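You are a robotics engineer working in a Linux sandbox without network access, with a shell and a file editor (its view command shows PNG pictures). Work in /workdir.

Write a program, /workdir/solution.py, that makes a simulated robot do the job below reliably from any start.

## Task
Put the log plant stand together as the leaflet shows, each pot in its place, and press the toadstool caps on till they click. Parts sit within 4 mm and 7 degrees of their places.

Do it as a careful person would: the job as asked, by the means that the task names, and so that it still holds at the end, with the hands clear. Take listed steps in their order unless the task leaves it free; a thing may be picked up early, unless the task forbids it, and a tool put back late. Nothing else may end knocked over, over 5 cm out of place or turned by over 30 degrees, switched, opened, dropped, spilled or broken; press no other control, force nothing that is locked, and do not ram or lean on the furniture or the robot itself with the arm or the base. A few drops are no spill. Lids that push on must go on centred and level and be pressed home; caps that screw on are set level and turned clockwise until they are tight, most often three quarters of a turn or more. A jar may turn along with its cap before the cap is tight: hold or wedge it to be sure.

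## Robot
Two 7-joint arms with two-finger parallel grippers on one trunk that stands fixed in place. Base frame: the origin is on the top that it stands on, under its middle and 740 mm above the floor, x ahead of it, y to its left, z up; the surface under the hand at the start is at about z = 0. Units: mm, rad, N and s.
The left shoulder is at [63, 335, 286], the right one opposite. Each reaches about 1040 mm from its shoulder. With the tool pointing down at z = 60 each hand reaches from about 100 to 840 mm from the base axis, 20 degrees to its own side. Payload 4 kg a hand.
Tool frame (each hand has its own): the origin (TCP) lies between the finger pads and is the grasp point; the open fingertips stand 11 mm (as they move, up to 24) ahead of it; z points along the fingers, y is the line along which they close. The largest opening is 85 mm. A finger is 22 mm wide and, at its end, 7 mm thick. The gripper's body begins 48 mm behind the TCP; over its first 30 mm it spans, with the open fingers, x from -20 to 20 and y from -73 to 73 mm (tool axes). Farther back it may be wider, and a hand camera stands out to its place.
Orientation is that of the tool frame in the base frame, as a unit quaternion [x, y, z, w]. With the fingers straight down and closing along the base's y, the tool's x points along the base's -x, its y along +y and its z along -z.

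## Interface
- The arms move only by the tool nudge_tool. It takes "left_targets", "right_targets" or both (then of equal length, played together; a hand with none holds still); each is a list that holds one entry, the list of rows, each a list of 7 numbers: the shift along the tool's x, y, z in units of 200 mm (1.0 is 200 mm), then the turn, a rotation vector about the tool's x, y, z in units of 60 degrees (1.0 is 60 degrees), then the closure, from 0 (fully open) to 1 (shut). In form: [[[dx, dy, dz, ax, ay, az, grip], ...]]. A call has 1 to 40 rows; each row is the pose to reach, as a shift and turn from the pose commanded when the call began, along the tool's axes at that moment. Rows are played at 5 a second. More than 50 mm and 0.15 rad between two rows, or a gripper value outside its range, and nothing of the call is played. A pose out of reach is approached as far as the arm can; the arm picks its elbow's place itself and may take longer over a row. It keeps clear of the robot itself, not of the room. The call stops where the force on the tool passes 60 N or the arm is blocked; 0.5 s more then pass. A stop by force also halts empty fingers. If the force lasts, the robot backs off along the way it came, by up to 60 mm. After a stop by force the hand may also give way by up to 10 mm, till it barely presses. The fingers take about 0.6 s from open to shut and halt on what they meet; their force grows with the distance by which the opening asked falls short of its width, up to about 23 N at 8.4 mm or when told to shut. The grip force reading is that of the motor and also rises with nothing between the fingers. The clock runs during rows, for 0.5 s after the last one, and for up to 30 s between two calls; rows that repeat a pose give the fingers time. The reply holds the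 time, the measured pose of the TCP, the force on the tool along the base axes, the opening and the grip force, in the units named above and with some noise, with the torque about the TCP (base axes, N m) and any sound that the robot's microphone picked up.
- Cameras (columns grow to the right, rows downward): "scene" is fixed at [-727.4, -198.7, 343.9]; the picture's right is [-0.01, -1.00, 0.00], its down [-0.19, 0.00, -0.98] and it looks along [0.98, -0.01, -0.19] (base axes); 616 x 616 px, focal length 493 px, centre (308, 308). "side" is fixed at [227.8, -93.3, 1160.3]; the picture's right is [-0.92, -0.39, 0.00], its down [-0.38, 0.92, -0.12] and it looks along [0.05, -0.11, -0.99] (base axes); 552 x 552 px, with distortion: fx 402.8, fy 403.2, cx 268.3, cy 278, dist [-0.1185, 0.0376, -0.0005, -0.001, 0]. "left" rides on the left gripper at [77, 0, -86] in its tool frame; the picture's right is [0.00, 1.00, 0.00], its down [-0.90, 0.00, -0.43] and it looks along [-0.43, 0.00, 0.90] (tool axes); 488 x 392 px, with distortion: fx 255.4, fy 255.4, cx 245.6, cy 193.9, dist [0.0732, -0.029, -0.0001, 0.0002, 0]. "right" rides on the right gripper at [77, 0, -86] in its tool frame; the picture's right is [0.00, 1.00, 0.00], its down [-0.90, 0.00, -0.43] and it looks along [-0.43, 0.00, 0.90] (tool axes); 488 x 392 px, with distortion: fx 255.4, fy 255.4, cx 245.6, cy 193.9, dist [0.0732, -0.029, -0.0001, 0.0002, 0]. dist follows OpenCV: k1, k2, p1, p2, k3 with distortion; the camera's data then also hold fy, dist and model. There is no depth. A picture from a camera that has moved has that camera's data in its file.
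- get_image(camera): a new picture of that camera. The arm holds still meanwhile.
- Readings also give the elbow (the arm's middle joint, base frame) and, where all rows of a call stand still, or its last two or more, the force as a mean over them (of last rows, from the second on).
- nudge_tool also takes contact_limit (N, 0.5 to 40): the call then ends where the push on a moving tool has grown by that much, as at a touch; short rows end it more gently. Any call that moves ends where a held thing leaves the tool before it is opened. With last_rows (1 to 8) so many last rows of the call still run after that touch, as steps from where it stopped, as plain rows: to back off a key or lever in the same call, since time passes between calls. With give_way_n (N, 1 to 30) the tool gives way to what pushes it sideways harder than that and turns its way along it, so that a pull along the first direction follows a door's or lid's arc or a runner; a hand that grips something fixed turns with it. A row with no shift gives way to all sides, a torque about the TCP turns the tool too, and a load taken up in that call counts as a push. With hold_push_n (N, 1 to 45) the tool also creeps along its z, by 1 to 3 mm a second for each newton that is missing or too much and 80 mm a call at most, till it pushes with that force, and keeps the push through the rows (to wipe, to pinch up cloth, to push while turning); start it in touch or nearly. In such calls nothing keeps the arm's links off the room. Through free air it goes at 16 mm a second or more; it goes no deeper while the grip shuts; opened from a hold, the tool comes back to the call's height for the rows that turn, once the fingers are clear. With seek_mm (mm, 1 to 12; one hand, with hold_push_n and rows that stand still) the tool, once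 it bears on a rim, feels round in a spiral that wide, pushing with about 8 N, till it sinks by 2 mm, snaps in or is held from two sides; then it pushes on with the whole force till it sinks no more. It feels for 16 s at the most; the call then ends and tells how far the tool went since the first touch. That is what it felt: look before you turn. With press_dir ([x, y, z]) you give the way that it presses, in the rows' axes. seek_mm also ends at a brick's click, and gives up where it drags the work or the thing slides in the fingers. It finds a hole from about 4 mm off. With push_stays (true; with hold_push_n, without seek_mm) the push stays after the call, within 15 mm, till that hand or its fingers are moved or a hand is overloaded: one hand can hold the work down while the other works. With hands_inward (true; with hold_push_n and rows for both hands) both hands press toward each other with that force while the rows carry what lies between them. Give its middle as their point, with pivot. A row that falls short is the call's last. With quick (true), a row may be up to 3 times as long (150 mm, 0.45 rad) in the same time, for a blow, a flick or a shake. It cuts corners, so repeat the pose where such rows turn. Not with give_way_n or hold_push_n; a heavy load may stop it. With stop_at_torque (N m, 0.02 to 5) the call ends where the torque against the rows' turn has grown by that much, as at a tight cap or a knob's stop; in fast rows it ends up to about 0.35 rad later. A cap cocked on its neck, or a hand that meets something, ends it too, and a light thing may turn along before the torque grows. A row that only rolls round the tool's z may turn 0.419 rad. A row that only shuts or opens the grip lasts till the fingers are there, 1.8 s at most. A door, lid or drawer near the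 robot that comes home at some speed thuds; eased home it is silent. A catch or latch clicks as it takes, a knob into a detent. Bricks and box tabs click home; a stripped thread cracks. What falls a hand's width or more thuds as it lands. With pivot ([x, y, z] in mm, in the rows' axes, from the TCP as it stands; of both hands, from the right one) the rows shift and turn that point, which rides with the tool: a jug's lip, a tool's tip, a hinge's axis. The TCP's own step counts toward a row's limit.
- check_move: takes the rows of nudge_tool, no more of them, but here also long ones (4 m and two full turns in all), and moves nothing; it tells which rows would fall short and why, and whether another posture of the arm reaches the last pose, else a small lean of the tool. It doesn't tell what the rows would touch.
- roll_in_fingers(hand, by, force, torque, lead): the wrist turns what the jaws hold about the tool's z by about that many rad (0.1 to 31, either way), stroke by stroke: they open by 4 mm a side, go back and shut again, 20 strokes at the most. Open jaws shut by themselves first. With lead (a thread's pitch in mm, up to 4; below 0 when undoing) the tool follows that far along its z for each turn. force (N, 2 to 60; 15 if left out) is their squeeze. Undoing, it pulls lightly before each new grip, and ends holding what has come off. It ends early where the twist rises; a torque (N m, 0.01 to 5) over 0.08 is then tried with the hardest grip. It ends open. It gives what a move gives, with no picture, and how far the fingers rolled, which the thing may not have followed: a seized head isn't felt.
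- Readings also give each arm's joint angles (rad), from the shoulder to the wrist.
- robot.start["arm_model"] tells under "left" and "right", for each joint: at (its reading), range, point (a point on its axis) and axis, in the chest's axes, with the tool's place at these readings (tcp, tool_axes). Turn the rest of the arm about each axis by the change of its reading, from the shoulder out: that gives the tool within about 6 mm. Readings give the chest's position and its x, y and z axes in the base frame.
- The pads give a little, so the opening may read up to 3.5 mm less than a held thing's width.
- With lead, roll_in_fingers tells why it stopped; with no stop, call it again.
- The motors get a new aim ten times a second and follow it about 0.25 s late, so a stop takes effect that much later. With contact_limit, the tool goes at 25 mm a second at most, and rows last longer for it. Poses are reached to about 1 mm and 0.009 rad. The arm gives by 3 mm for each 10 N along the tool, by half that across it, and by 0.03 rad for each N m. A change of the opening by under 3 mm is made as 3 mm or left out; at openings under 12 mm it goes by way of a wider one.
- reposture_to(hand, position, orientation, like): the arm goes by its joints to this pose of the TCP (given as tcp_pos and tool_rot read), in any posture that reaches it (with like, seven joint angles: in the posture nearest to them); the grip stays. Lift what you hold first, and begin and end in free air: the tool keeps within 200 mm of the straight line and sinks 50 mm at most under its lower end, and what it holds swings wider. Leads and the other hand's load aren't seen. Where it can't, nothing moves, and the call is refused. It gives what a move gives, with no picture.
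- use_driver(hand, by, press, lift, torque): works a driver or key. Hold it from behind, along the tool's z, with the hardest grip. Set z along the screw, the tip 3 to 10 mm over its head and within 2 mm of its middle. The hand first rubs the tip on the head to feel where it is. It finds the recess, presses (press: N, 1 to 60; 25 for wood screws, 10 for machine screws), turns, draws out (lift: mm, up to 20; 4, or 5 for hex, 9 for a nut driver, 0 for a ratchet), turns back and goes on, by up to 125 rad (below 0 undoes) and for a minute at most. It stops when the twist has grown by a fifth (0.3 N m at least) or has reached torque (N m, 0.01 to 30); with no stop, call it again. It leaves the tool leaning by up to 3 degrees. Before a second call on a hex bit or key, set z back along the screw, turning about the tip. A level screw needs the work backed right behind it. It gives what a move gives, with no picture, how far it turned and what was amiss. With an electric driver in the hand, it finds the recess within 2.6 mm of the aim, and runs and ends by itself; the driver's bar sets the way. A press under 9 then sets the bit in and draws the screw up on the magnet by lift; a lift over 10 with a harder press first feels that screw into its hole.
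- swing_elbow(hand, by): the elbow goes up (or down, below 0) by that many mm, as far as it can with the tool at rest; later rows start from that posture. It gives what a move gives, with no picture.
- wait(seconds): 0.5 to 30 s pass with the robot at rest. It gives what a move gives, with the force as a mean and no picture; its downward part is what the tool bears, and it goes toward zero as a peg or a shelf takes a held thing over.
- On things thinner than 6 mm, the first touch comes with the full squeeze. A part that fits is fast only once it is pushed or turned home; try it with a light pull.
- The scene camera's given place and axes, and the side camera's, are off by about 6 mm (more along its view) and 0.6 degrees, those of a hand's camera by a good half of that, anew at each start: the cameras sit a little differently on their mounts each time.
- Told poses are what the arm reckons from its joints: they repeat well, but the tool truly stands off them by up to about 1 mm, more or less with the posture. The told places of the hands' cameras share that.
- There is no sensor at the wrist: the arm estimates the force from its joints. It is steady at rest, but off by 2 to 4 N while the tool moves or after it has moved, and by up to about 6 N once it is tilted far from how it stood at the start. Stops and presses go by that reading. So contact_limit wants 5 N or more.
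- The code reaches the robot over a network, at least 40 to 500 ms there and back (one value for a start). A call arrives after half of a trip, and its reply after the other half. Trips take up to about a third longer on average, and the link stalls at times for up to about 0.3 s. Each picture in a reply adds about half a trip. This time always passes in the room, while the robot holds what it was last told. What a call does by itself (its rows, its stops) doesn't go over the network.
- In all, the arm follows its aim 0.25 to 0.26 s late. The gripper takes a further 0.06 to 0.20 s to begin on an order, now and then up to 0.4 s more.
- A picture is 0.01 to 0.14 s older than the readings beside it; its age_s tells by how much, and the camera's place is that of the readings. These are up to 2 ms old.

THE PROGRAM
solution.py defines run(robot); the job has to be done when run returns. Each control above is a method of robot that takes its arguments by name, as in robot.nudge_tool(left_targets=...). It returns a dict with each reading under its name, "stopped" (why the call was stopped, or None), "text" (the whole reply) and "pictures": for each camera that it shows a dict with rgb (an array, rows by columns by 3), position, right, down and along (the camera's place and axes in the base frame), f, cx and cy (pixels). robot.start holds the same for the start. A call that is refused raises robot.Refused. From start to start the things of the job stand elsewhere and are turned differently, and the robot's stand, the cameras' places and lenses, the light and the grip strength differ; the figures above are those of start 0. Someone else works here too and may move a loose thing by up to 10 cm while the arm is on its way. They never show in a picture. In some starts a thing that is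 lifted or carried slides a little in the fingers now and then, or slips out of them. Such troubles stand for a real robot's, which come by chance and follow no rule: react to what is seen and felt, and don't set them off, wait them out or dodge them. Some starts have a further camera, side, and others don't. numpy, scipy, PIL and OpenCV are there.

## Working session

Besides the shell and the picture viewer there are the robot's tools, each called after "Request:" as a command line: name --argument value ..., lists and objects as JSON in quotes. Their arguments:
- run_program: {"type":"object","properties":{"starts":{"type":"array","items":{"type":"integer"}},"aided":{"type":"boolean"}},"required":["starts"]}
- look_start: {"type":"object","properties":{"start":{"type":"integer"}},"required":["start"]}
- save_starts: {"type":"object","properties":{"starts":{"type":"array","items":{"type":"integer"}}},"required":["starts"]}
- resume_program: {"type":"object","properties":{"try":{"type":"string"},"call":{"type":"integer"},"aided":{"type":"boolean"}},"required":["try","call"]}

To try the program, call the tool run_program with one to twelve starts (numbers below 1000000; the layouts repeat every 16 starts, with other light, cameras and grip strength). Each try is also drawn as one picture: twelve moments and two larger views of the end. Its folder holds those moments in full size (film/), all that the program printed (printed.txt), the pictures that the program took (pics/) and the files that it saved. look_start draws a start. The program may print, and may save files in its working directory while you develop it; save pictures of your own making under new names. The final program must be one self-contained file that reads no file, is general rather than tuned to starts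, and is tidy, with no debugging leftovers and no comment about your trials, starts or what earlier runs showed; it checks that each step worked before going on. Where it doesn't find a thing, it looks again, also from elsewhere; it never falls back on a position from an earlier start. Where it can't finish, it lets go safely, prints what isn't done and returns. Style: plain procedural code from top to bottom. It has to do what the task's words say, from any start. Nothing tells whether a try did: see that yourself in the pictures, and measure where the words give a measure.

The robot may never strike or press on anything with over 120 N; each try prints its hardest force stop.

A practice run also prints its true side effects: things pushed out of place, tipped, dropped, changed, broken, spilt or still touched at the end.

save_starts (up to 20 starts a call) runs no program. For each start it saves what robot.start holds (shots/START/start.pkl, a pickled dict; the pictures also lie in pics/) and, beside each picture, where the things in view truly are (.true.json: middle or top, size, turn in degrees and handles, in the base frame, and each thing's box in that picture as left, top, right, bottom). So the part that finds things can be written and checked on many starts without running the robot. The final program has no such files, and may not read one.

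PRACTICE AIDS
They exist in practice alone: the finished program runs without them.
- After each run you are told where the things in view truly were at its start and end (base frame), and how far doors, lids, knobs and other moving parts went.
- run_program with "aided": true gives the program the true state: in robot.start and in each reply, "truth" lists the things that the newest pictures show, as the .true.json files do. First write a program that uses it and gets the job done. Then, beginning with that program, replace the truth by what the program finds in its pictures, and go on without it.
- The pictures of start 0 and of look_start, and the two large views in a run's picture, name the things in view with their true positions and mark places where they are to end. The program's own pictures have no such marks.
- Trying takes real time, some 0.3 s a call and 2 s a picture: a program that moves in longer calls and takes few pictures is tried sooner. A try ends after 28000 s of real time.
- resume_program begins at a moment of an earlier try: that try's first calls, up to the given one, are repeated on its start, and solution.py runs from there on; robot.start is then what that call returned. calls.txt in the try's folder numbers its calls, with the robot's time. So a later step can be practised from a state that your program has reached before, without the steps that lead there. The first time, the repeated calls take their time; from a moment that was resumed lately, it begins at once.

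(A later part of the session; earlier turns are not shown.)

```bash
cd /workdir && wc -l src/*.py dev/*.py && cat src/p0_head.py
```

```text
   111 src/p0_head.py
   229 src/p1_arm.py
   184 src/p2_move.py
   109 src/p3a_view.py
   127 src/p3b_model.py
    77 src/p4_plan.py
    42 dev/aid.py
    39 dev/c1.py
    11 dev/c2.py
    22 dev/cal1.py
    33 dev/cal2.py
    11 dev/cal3.py
    12 dev/cal4.py
    24 dev/col1.py
    18 dev/common.py
    40 dev/data.py
    17 dev/dist.py
     7 dev/e1.py
    21 dev/e2.py
    18 dev/e3.py
    29 dev/e4.py
    53 dev/e5.py
    84 dev/e6.py
   104 dev/e7.py
    35 dev/exlib.py
    31 dev/f1.py
    40 dev/f2.py
    38 dev/feas.py
    26 dev/kin.py
    13 dev/m1.py
    19 dev/mont.py
    12 dev/o1.py
    67 dev/o2.py
    13 dev/o3.py
    44 dev/o4.py
     9 dev/v1.py
    19 dev/world.py
    61 dev/xl.py
  1849 total
"""Puts the log plant stand together as its leaflet shows.

The hand cameras find the leaflet, the slab and the loose parts. Each part is then fetched by the hand that
reaches it best, measured in the fingers, felt onto its peg, pressed home and checked. Units: mm, rad, N.
"""
from types import SimpleNamespace

import cv2
import numpy as np
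from scipy.optimize import least_squares
from scipy.sparse.csgraph import dijkstra
from scipy.spatial.transform import Rotation

HANDS = ("left", "right")
UP = np.array([0.0, 0.0, 1.0])
YAWS = np.radians(np.arange(0, 360, 15))
TILTS = np.radians([0, 15, -15, 30, -30])
BODY_MARGIN = 6
TRAVEL_MARGIN = 22
JOINT_WEIGHTS = np.array([1, 1.2, 0.8, 1, 0.6, 0.7, 0.4])

# In the tool's frame: where the camera sits, and the middle of the view that the fingers leave free.
CAMERA_AT = np.array([77.0, 0.0, -86.0])
FREE_SIGHT = np.array([-0.2, 0.0, 0.98])



def log_profile(height):
    return [(18, 0, "tan"), (17.2, height, "bark"), (6, height, "tan"), (6, height + 9, "tan"), (0, height + 9, "tan")]


def pot_profile(colour):
    return [(16, 0, colour), (19.5, 26, colour), (21.7, 27, colour), (21.7, 38, colour), (19.3, 38, colour),
            (19, 36.5, "soil"), (11, 37, "soil"), (15, 44, "leaf"), (8, 48, "leaf"), (0, 49, "leaf")]


# The kit. A profile runs from the middle of a part's foot to its top: radius, height and colour up to there.
# width is what the jaws read on the part, and grip is how high above its foot the fingertips end.
SHAPES = {
    "stalk": dict(radius=11, height=44, width=21, grip=3, profile=[
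        (9.6, 0, "cream"), (10.7, 6, "cream"), (10, 13, "cream"), (8, 24, "cream"), (7.3, 36, "cream"),
        (3.5, 36, "cream"), (3.5, 44, "cream"), (0, 44, "cream")]),
    "cap": dict(radius=19.5, height=20, width=38, grip=1, profile=[
        (18, 0, "cream"), (19.2, 3, "red"), (18.3, 7, "red"), (16, 12, "red"), (12, 16.3, "red"), (6.5, 19, "red"),
        (0, 20, "red")]),
    "short log": dict(radius=18.5, height=49, width=35, grip=14, profile=log_profile(40)),
    "medium log": dict(radius=18.5, height=84, width=35, grip=45, profile=log_profile(75)),
    "tall log": dict(radius=18.5, height=119, width=35, grip=80, profile=log_profile(110)),
    "saucer": dict(radius=29.5, height=22, width=57.5, grip=3, profile=[
        (28.7, 0, "tan"), (28.7, 22, "bark"), (17.8, 22, "tan"), (17.8, 14, "tan"), (0, 14, "tan")]),
    "blue pot": dict(radius=22.5, height=50, width=43.5, grip=22, profile=pot_profile("blue")),
    "white pot": dict(radius=22.5, height=50, width=43.5, grip=22, profile=pot_profile("white")),
    "orange pot": dict(radius=22.5, height=50, width=43.5, grip=22, profile=pot_profile("orange")),
}

# The slab in its own frame: where its pale wood meets the bark (every 10 degrees), its leaf and its pegs.
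SLAB_RADII = [111.6, 113.7, 111.7, 105.5, 98.9, 93.9, 90.9, 87.7, 83.9, 82.6, 84.6, 89.2, 94.1, 98.0, 102.4, 107.9,
              113.0, 115.3, 112.5, 107.9, 103.7, 100.0, 95.6, 90.4, 86.2, 84.4, 84.2, 84.0, 83.0, 83.2, 86.2, 88.4,
              93.6, 98.1, 101.7, 107.1]
SLAB_LEAF = (36, -66)
SLAB_TOP = 27.0
PEGS = {"left": (-85.7, -25.5), "right": (70.3, -43.8), "short": (-4.6, -44.2), "medium": (48.2, 30.6), "tall": (-45.1, 38.1)}

# Colours as against the table top: hue in degrees, the range of saturation and that of log brightness.
COLOURS = {
    "tan": (61, 0.25, 0.55, -0.9, 1), "bark": (54, 0.25, 0.55, -3, -0.85), "red": (30, 0.65, 1.8, -3, 1),
    "cream": (69, 0.095, 0.18, -1, 1), "blue": (-115, 0.12, 0.8, -3, 1), "orange": (41, 0.3, 0.78, -3, 1),
    "white": (75, -0.03, 0.08, -1.1, 1), "soil": (95, 0, 0.3, -3, -0.9), "leaf": (145, 0.22, 0.6, -3, 1),
}

# The leaflet's steps in their order: the part, the peg over which it goes, and its foot's height there.
STEPS = [
    ("stalk", "left", 27), ("stalk", "right", 27),
    ("cap", "left", 63), ("cap", "right", 63),
    ("short log", "short", 27), ("medium log", "medium", 27), ("tall log", "tall", 27),
    ("saucer", "short", 67), ("saucer", "medium", 102), ("saucer", "tall", 137),
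    ("blue pot", "short", 81), ("white pot", "medium", 116), ("orange pot", "tall", 151),
]


# ---------------------------------------------------------------- geometry

def unit(v):
    return v / np.maximum(np.linalg.norm(v, axis=-1, keepdims=True), 1e-9)


def about_z(angle):
    return Rotation.from_rotvec(np.multiply.outer(angle, UP)).as_matrix()


def tool_down(yaw, tilt=0.0):
    """The tool's axes, fingers down, turned by yaw and leant by tilt about the line of closing."""
    lean = Rotation.from_rotvec(np.multiply.outer(tilt, [0.0, 1.0, 0.0])).as_matrix()
    return about_z(yaw) @ np.diag([-1.0, 1.0, -1.0]) @ lean


def on_table(pose, xy, z=0.0):
    """Points given in the frame of a thing that stands at pose (x, y, yaw), in the base frame."""
    xy = np.asarray(xy, float)
    c, s = np.cos(pose[2]), np.sin(pose[2])
    x, y = pose[0] + c * xy[..., 0] - s * xy[..., 1], pose[1] + s * xy[..., 0] + c * xy[..., 1]
    return np.stack([x, y, np.broadcast_to(z, x.shape)], -1)


def in_frame(pose, points):
    return (points - [pose[0], pose[1], 0.0]) @ about_z(pose[2])


def tip_ahead(gap):
    """How far the fingertips stand ahead of the TCP at this opening."""
    return min(24.0, 11 + np.sqrt(57.15 ** 2 - (gap / 2 - 5) ** 2) - 43.1)
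```

```bash
cd /workdir && cat src/p1_arm.py src/p2_move.py
```

```text
# ---------------------------------------------------------------- the arms' kinematics

def make_arm(start, hand):
    model = start["arm_model"][hand]
    origin, chest = np.array(start["chest position"]), np.array(start["chest axes"]).T
    axes = unit(np.array(model["axis"]) @ chest.T)
    cross = np.array([np.cross(np.eye(3), a) for a in axes])
    arm = SimpleNamespace(
        hand=hand, at=np.array(model["at"]), low=np.array(model["range"])[:, 0], high=np.array(model["range"])[:, 1],
        points=np.array(model["point"]) @ chest.T + origin, axes=axes, cross=cross, cross2=cross @ cross,
        tcp=chest @ model["tcp"] + origin, tool=Rotation.from_matrix(chest @ np.array(model["tool_axes"]).T).as_matrix(),
        closure=0.0, gap=85.0, held=None, mount=np.zeros(6))
    tcp, tool, points, axes = (a[0] for a in forward(arm, np.zeros(7)))
    arm.signs = np.sign([axes[j, 1 if j % 2 else 2] for j in range(7)])
    arm.stretched = tool
    arm.shoulder = np.array([*points[0, :2], points[1, 2]])
    arm.lengths = np.diff([points[1, 2], points[3, 2], points[5, 2], tcp[2]])
    return arm


def forward(arm, q):
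    """For each row of joint angles: the TCP, the tool's axes, and a point on each joint and its axis."""
    turn = np.atleast_2d(q) - arm.at
    n = len(turn)
    rot, shift = np.tile(np.eye(3), (n, 1, 1)), np.zeros((n, 3))
    points, axes = np.empty((n, 7, 3)), np.empty((n, 7, 3))
    for j in range(7):
        points[:, j], axes[:, j] = rot @ arm.points[j] + shift, rot @ arm.axes[j]
        angle = turn[:, j, None, None]
        rot = rot @ (np.eye(3) + np.sin(angle) * arm.cross[j] + (1 - np.cos(angle)) * arm.cross2[j])
        shift = points[:, j] - rot @ arm.points[j]
    return rot @ arm.tcp + shift, rot @ arm.tool, points, axes


def follow(arm, q, position, tool, rounds=4):
    """The joint angles with which the arm gets from q to a pose nearby, and whether it gets there."""
    q = np.array(np.atleast_2d(q), float)
    for _ in range(rounds):
        tcp, rot, points, axes = forward(arm, q)
        miss = np.hstack([(position - tcp) / 300, Rotation.from_matrix(tool @ rot.transpose(0, 2, 1)).as_rotvec()])
        jac = np.concatenate([np.cross(axes, tcp[:, None] - points) / 300, axes], 2)
        step = (jac @ np.linalg.solve(jac.transpose(0, 2, 1) @ jac + 1e-4 * np.eye(6), miss[..., None]))[..., 0]
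        q += step / np.maximum(1, np.abs(step).max(1, keepdims=True) / 0.4)
    return q, np.linalg.norm(miss, axis=1) < 0.003


def joint_room(arm, q):
    return np.minimum(q - arm.low, arm.high - q).min(-1)


def postures(arm, positions, tools, swivels=np.radians([0, -20, 20, -40, 40, -62, 62])):
    """Postures for these poses, with the elbow swung to several places; gives them and their poses' numbers."""
    upper, fore, hand = arm.lengths
    which = np.repeat(np.arange(len(positions)), len(swivels))
    swivel = np.tile(swivels, len(positions))[:, None]
    line = positions[which] - hand * tools[which, :, 2] - arm.shoulder
    span = np.linalg.norm(line, axis=1, keepdims=True)
    near = (span[:, 0] > 235) & (span[:, 0] < upper + fore - 8)
    which, swivel, line, span = which[near], swivel[near], unit(line[near]), span[near]
    if not len(which):
        return np.zeros((0, 7)), which
    above = unit(UP - line * line[:, 2:])
    along = (upper ** 2 - fore ** 2 + span ** 2) / (2 * span)
    elbow = along * line + np.sqrt(upper ** 2 - along ** 2) * (np.cos(swivel) * above + np.sin(swivel) * np.cross(line, above))
    z, onward = unit(elbow), unit(line * span - elbow)
    bend = arm.signs[3] * np.arccos(np.sum(z * onward, 1))
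    y = arm.signs[3] * unit(np.cross(z, onward))
    upper_axes = np.stack([np.cross(y, z), y, z], -1)
    fore_axes = upper_axes @ Rotation.from_rotvec(np.outer(bend, [0, 1, 0])).as_matrix()
    wrist_axes = fore_axes.transpose(0, 2, 1) @ tools[which] @ arm.stretched.T
    q = np.column_stack([zyz_angles(upper_axes), bend, zyz_angles(wrist_axes)])
    for j in (0, 4):
        twin = q.copy()
        twin[:, j:j + 3] = twin[:, j:j + 3] * [1, -1, 1] + [np.pi, 0, np.pi]
        q, which = np.vstack([q, twin]), np.tile(which, 2)
    q, reached = follow(arm, q * arm.signs, positions[which], tools[which], 5)
    q = (q + np.pi) % (2 * np.pi) - np.pi
    good = reached & (joint_room(arm, q) > 0.06)
    return q[good], which[good]


def zyz_angles(rot):
    return np.column_stack([np.arctan2(rot[:, 1, 2], rot[:, 0, 2]), np.arccos(np.clip(rot[:, 2, 2], -1, 1)),
                            np.arctan2(rot[:, 2, 1], -rot[:, 2, 0])])


# ---------------------------------------------------------------- clearances

def hand_balls(gap, held=None):
    """Balls (x, y, z, radius, in the tool's frame) that fill the hand and what it holds."""
    tip, y = tip_ahead(gap), gap / 2
    side = [(x, y + 3.5, tip - back, 4) for x in (-7, 0, 7) for back in (4, 12)]
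    side += [(x, y + 7, tip - back, 7) for x in (-5, 5) for back in (22, 34)]
    for x in (-5, 5):
        side += [(x, y + 17, tip - 52, 16), (x, y / 2 + 36, tip / 2 - 69, 16), (x, 46 + y / 4, -86, 16)]
    side += [(0, 14, -71, 23), (58, 28, -152, 21)]
    balls = side + [(x, -y, z, r) for x, y, z, r in side]
    balls += [(0, 0, -105, 42), (0, 0, -137, 42), (0, 0, -175, 45), (0, 0, -215, 45),
              (85, 0, -97, 21), (52, 0, -108, 13), (62, 0, -152, 21)]
    if held is not None:
        shape = SHAPES[held.kind]
        size = min(shape["radius"], shape["height"] / 2)
        ring = [np.zeros(3)] if size == shape["radius"] else circle(held.axis, shape["radius"] - size, 8)
        for z in np.linspace(size, shape["height"] - size, int(shape["height"] / size)):
            balls += [(*(held.foot + z * held.axis + out), size) for out in ring]
    return np.array(balls, float)


def circle(axis, radius, count):
    a = unit(np.cross(axis, [1.0, 0.0, 0.0] if abs(axis[0]) < 0.7 else [0.0, 1.0, 0.0]))
    angles = np.arange(count)[:, None] * 2 * np.pi / count
    return radius * (np.cos(angles) * a + np.sin(angles) * np.cross(axis, a))


def link_balls(points):
    """Centres and radii of the balls that fill an arm from its shoulder to its wrist."""
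    shoulder, elbow, wrist, flange = points[:, 1], points[:, 3], points[:, 5], points[:, 6]
    centres = [shoulder + t * (elbow - shoulder) for t in np.linspace(0, 1, 8)]
    centres += [elbow + t * (wrist - elbow) for t in np.linspace(0, 1, 7)[1:]] + [wrist + 0.3 * (flange - wrist)]
    return np.stack(centres, 1), np.array([72, 66, 56, 52, 52, 56, 66, 72, 66, 54, 48, 48, 58, 64, 56.0])


def to_cylinder(points, foot, axis, radius, height):
    offset = points - foot
    along = offset @ axis
    out = np.sqrt(np.maximum(np.sum(offset * offset, -1) - along ** 2, 0)) - radius
    over = np.maximum(along - height, -along)
    return np.hypot(np.maximum(out, 0), np.maximum(over, 0)) + np.minimum(np.maximum(out, over), 0)


def to_box(points, low, high):
    out = np.maximum(np.array(low) - points, points - np.array(high))
    return np.linalg.norm(np.maximum(out, 0), axis=-1) + np.minimum(out.max(-1), 0)


def to_mast(points):
    return np.minimum.reduce([
        to_cylinder(points, np.zeros(3), UP, 50, 72), to_box(points, (-122, -30, 70), (74, 30, 97)),
        to_cylinder(points, np.array([-5.0, 0, 95]), unit(np.array([-0.25, 0, 1])), 19, 800),
        to_box(points, (-270, -70, 810), (-110, 70, 970))])


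def to_leaflet(job, points):
    x, y, z = np.moveaxis(in_frame(job.leaflet, points), -1, 0)
    return np.hypot(np.maximum(np.abs(x) - 211, 0), np.maximum(np.maximum(0.574 * z - 0.819 * (y + 98), z - 267), -1e-9))


def to_slab(job, points):
    x, y, z = np.moveaxis(in_frame(job.slab, points), -1, 0)
    out = (np.hypot(x / 121, y / 92) - 1) * 92
    return np.hypot(np.maximum(out, 0), np.maximum(z - SLAB_TOP, 0)) + np.minimum(np.maximum(out, z - SLAB_TOP), 0)


def to_room(job, points):
    """How far these points are from the wall, the leaflet and the mast."""
    wall = -in_frame(job.wall, points)[..., 1]
    return np.minimum.reduce([wall, to_leaflet(job, points), to_mast(points)])


def to_work(job, points, but=()):
    """How far these points are from the table top and from the things that stand on it."""
    gap = points[..., 2] - job.unseen_height
    low = points[..., 2] < 290
    near = points[low]
    gaps = [gap[low]]
    if job.slab is not None and not any(b is job.slab for b in but):
        gaps.append(to_slab(job, near))
        for peg in PEGS.values():
            gaps.append(to_cylinder(near, on_table(job.slab, peg, SLAB_TOP), UP, 6, 15))
    for part in job.parts:
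        if part.foot is not None and not any(part is b for b in but):
            shape = SHAPES[part.kind]
            gaps.append(to_cylinder(near, part.foot, part.axis, shape["radius"], shape["height"]))
    gap[low] = np.minimum.reduce(gaps)
    return gap


def hand_clearance(job, positions, tools, balls, but=(), table=True):
    """The least distance between the hand and its surroundings at each of these poses."""
    centres = positions[:, None] + balls[:, :3] @ tools.transpose(0, 2, 1)
    work = to_work(job, centres, but)
    if not table:
        work = np.where(work < centres[..., 2] - job.unseen_height, work, np.inf)
    robot = np.minimum.reduce([to_cylinder(centres, arm.shoulder * [1, 1, 0], UP, 52, 290) for arm in job.arms.values()])
    return (np.minimum(work, np.minimum(robot, to_room(job, centres)) - BODY_MARGIN) - balls[:, 3]).min(1)


def arm_balls(arm, q, balls):
    """Centres and radii of the links' balls, followed by those of the hand's larger balls."""
    tcp, tool, points, _ = forward(arm, q)
    links, radii = link_balls(points)
    big = balls[balls[:, 3] > 9]
    return np.concatenate([links, tcp[:, None] + big[:, :3] @ tool.transpose(0, 2, 1)], 1), np.append(radii, big[:, 3])


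def other_arm(job, arm):
    return job.arms[HANDS[arm.hand == "left"]]


def arms_apart(arm, q, balls, other):
    return ball_gap(*arm_balls(arm, q, balls), *arm_balls(other, other.q, hand_balls(other.gap, other.held)))


def arm_clearance(job, arm, q, balls, alone=False):
    """The least distance of the arm's links from the room, and of arm and hand from the rest of the robot.

    With alone, the other arm counts only up to its shoulder, as it can make way."""
    centres, radii = arm_balls(arm, q, balls)
    links = centres[:, :15]
    room = (np.minimum(to_room(job, links), links[..., 2] - 130) - radii[:15]).min(1) - 12
    own = ball_gap(centres[:, 13:], radii[13:], centres[:, :4], radii[:4]) - BODY_MARGIN
    other = other_arm(job, arm)
    if alone:
        across = ball_gap(centres, radii, other.shoulder + [[[0, 0, 0], [0, 0, 120], [0, 0, 240]]], np.array([85, 85, 70]))
    else:
        across = arms_apart(arm, q, balls, other)
    return np.minimum.reduce([room, own, across - 20])


def ball_gap(centres, radii, others, other_radii):
    square = np.sum(centres ** 2, -1)[..., None] + np.sum(others ** 2, -1)[:, None] - 2 * centres @ others.transpose(0, 2, 1)
    return (np.sqrt(np.maximum(square, 0)) - radii[:, None] - other_radii).min((1, 2))


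def clearance(job, arm, q, balls, alone=False):
    tcp, tool, _, _ = forward(arm, q)
    return np.minimum(hand_clearance(job, tcp, tool, balls), arm_clearance(job, arm, q, balls, alone))


# ---------------------------------------------------------------- moving

class Setback(Exception):
    """A step did not go as planned; the text says how."""


def take_readings(job, reply):
    for hand, arm in job.arms.items():
        arm.q = np.array(reply[hand + "_joint angles"])
        arm.position = np.array(reply[hand + "_tcp_pos"])
        arm.rot = Rotation.from_quat(reply[hand + "_tool_rot"]).as_matrix()
        arm.force = np.array(reply[hand + "_ft_force"])
        arm.gap = reply[hand + "_finger_gap"]
    return reply


def rows_to(arm, position, tool, closure, step=40.0):
    shift = arm.aim_rot.T @ (position - arm.aim)
    turn = Rotation.from_matrix(arm.aim_rot.T @ tool).as_rotvec()
    count = int(min(40, np.ceil(max(1, np.linalg.norm(shift) / step, np.linalg.norm(turn) / 0.12))))
    return [[*map(float, np.append(shift / 200, turn / np.radians(60)) * k / count), closure] for k in range(1, count + 1)]


def slide(job, arm, position=None, tool=None, closure=None, step=40.0, dwell=0, **options):
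    """Moves the tool in a straight line. With options the robot may end it elsewhere."""
    position = arm.aim if position is None else position
    tool = arm.aim_rot if tool is None else tool
    arm.closure = arm.closure if closure is None else float(closure)
    rows = rows_to(arm, position, tool, arm.closure, step)
    rows += [rows[-1]] * min(dwell, 40 - len(rows))
    reply = take_readings(job, job.robot.nudge_tool(**{arm.hand + "_targets": [rows]}, **options))
    ended_elsewhere = reply["stopped"] or "out of reach" in reply["text"] or "hold_push_n" in options
    arm.aim, arm.aim_rot = (arm.position, arm.rot) if ended_elsewhere else (position, tool)
    return reply


def closure_for(gap):
    return float(np.clip(1 - gap / 85, 0, 1))


def between(a, b, step):
    return a + np.linspace(0, 1, 3 + int(np.abs(b - a).sum() / step))[:, None] * (b - a)


def find_path(job, arm, goal, alone=False):
    """Postures from the present one to the goal, between which the arm can go straight by its joints."""
    balls = hand_balls(arm.gap, arm.held)
    ends = np.array([arm.q, goal])
    end_gaps = np.minimum(clearance(job, arm, ends, balls, alone), TRAVEL_MARGIN)
    if end_gaps[1] < -3:
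        return None
    least_down = min(0.72, *(-forward(arm, ends)[1][:, 2, 2] - 0.05))

    def free(q):
        from_ends = np.abs(q[:, None] - ends).max(-1)
        needed = np.minimum((end_gaps - 3 + 50 * from_ends).min(1), TRAVEL_MARGIN)
        return (clearance(job, arm, q, balls, alone) >= needed) & (-forward(arm, q)[1][:, 2, 2] >= least_down)

    def way_free(a, b):
        q = between(a, b, 0.06)
        return free(q[2::4]).all() and free(q).all()

    if way_free(*ends):
        return [goal]
    tcp, tool, _, _ = forward(arm, ends)
    lifted, nodes = ends, [ends]
    for lift in (40, 80, 130, 190):
        lifted, reached = follow(arm, lifted, tcp + lift * UP, tool)
        nodes.append(lifted[reached])
    for spread in (0.2, 0.45, 0.8):
        high = np.vstack(nodes[:5])
        a, b = high[job.random.integers(len(high), size=(2, 250))]
        nodes.append(a + job.random.random((250, 1)) * (b - a) + job.random.normal(0, spread, (250, 7)))
        nodes[-1] = nodes[-1][joint_room(arm, nodes[-1]) > 0.1]
        nodes[-1] = nodes[-1][free(nodes[-1])][:50]
        q = np.vstack([ends] + [n[(joint_room(arm, n) > 0.05) & free(n)] for n in nodes[1:] if len(n)])
        length = np.linalg.norm((q[:, None] - q) * JOINT_WEIGHTS, axis=-1)
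        length = length ** 1.15 + 0.15
        checked = set()
        for _ in range(250):
            total, before = dijkstra(length, indices=0, return_predecessors=True)
            if not np.isfinite(total[1]):
                break
            path = [1]
            while path[-1] != 0:
                path.append(before[path[-1]])
            for i, j in zip(path, path[1:]):
                if (i, j) not in checked and not way_free(q[i], q[j]):
                    length[i, j] = length[j, i] = 0
                    break
                checked.add((i, j))
            else:
                return list(q[path[-2::-1]])
    return None


def travel(job, arm, goal, then=()):
    """Takes the arm to a posture. The other arm first makes way for that and for the postures that follow."""
    path = find_path(job, arm, goal, alone=True)
    if path is None:
        raise Setback("no free way for the %s arm" % arm.hand)
    way = np.vstack([between(a, b, 0.5) for a, b in zip([arm.q] + path, path)] + list(then))
    make_way(job, arm, way)
    if (arms_apart(arm, way, hand_balls(arm.gap, arm.held), other_arm(job, arm)) < 55).any():
        path = find_path(job, arm, goal)
    if path is None:
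        raise Setback("the other arm is in the way of the %s one" % arm.hand)
    run_path(job, arm, path)


def run_path(job, arm, path):
    last = arm.q
    for corner in path:
        for t in np.linspace(0, 1, 2 + int(np.abs(corner - last).max() / 0.7))[1:]:
            q = last + t * (corner - last)
            tcp, tool = (a[0] for a in forward(arm, q)[:2])
            try:
                reply = job.robot.reposture_to(hand=arm.hand, position=tcp.tolist(), like=q.tolist(),
                                               orientation=Rotation.from_matrix(tool).as_quat().tolist())
            except job.robot.Refused as refusal:
                raise Setback("the %s arm can't go there: %s" % (arm.hand, refusal))
            take_readings(job, reply)
            arm.aim, arm.aim_rot = (arm.position, arm.rot) if reply["stopped"] else (tcp, tool)
            if reply["stopped"]:
                raise Setback(reply["stopped"])
        last = corner


def joint_distance(a, b):
    return np.linalg.norm((a - b) * JOINT_WEIGHTS, axis=-1)


def make_way(job, arm, way):
    """Moves the idle arm aside if it would hamper the other in these postures."""
    idle = other_arm(job, arm)
    busy, radii = arm_balls(arm, way, hand_balls(arm.gap, arm.held))
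    balls = hand_balls(idle.gap, idle.held)

    def room_left(q):
        centres = arm_balls(idle, q, balls)
        return np.min([ball_gap(*centres, one[None], radii) for one in busy], 0)

    now = room_left(idle.q)[0]
    if now > 65:
        return
    side, yaw, reach = (a.ravel() for a in np.meshgrid(np.radians(np.arange(0, 360, 20)), YAWS[::6], [260, 380]))
    positions = idle.shoulder * [1, 1, 0] + np.column_stack([reach * np.cos(side), reach * np.sin(side), 0 * side + 380])
    q = postures(idle, positions, tool_down(side + yaw, 0 * yaw), np.radians([0, -30, 30]))[0]
    q = q[np.argsort(joint_distance(q, idle.q))][:900]
    q = q[(clearance(job, idle, q, balls) > TRAVEL_MARGIN) & (joint_room(idle, q) > 0.25)]
    gaps = room_left(q)
    cost = joint_distance(q, idle.q) - np.minimum(gaps, 160) / 50 + np.maximum(70 - gaps, 0) / 4
    for i in np.argsort(cost)[:12:3]:
        path = find_path(job, idle, q[i]) if gaps[i] > now + 5 else None
        if path is not None:
            return run_path(job, idle, path)


def is_holding(arm):
    return abs(arm.gap - SHAPES[arm.held.kind]["width"]) < 6


def look_from(job, arms, spots, tools, heights):
    """Brings a hand's camera to the handiest of these views: of a spot, from a height, with the tool so turned."""
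    sights = tools @ FREE_SIGHT
    eyes = spots + sights * ((heights - spots[..., 2]) / sights[:, 2])[:, None]
    options = []
    for arm in arms:
        q, _ = postures(arm, eyes - tools @ CAMERA_AT, tools)
        q = q[np.argsort(joint_distance(q, arm.q))][:400]
        if len(q):
            gaps = clearance(job, arm, q, hand_balls(arm.gap, arm.held), alone=True)
            cost = joint_distance(q, arm.q) + 3 * np.maximum(0.3 - joint_room(arm, q), 0) - np.minimum(gaps, 40) / 40
            options += [(cost[i], arm, q[i]) for i in np.flatnonzero(gaps > 15)]
    for _, arm, goal in sorted(options, key=lambda option: option[0])[:12:4]:
        try:
            travel(job, arm, goal)
            return arm
        except Setback:
            if arm.held is not None:
                raise
    return None
```

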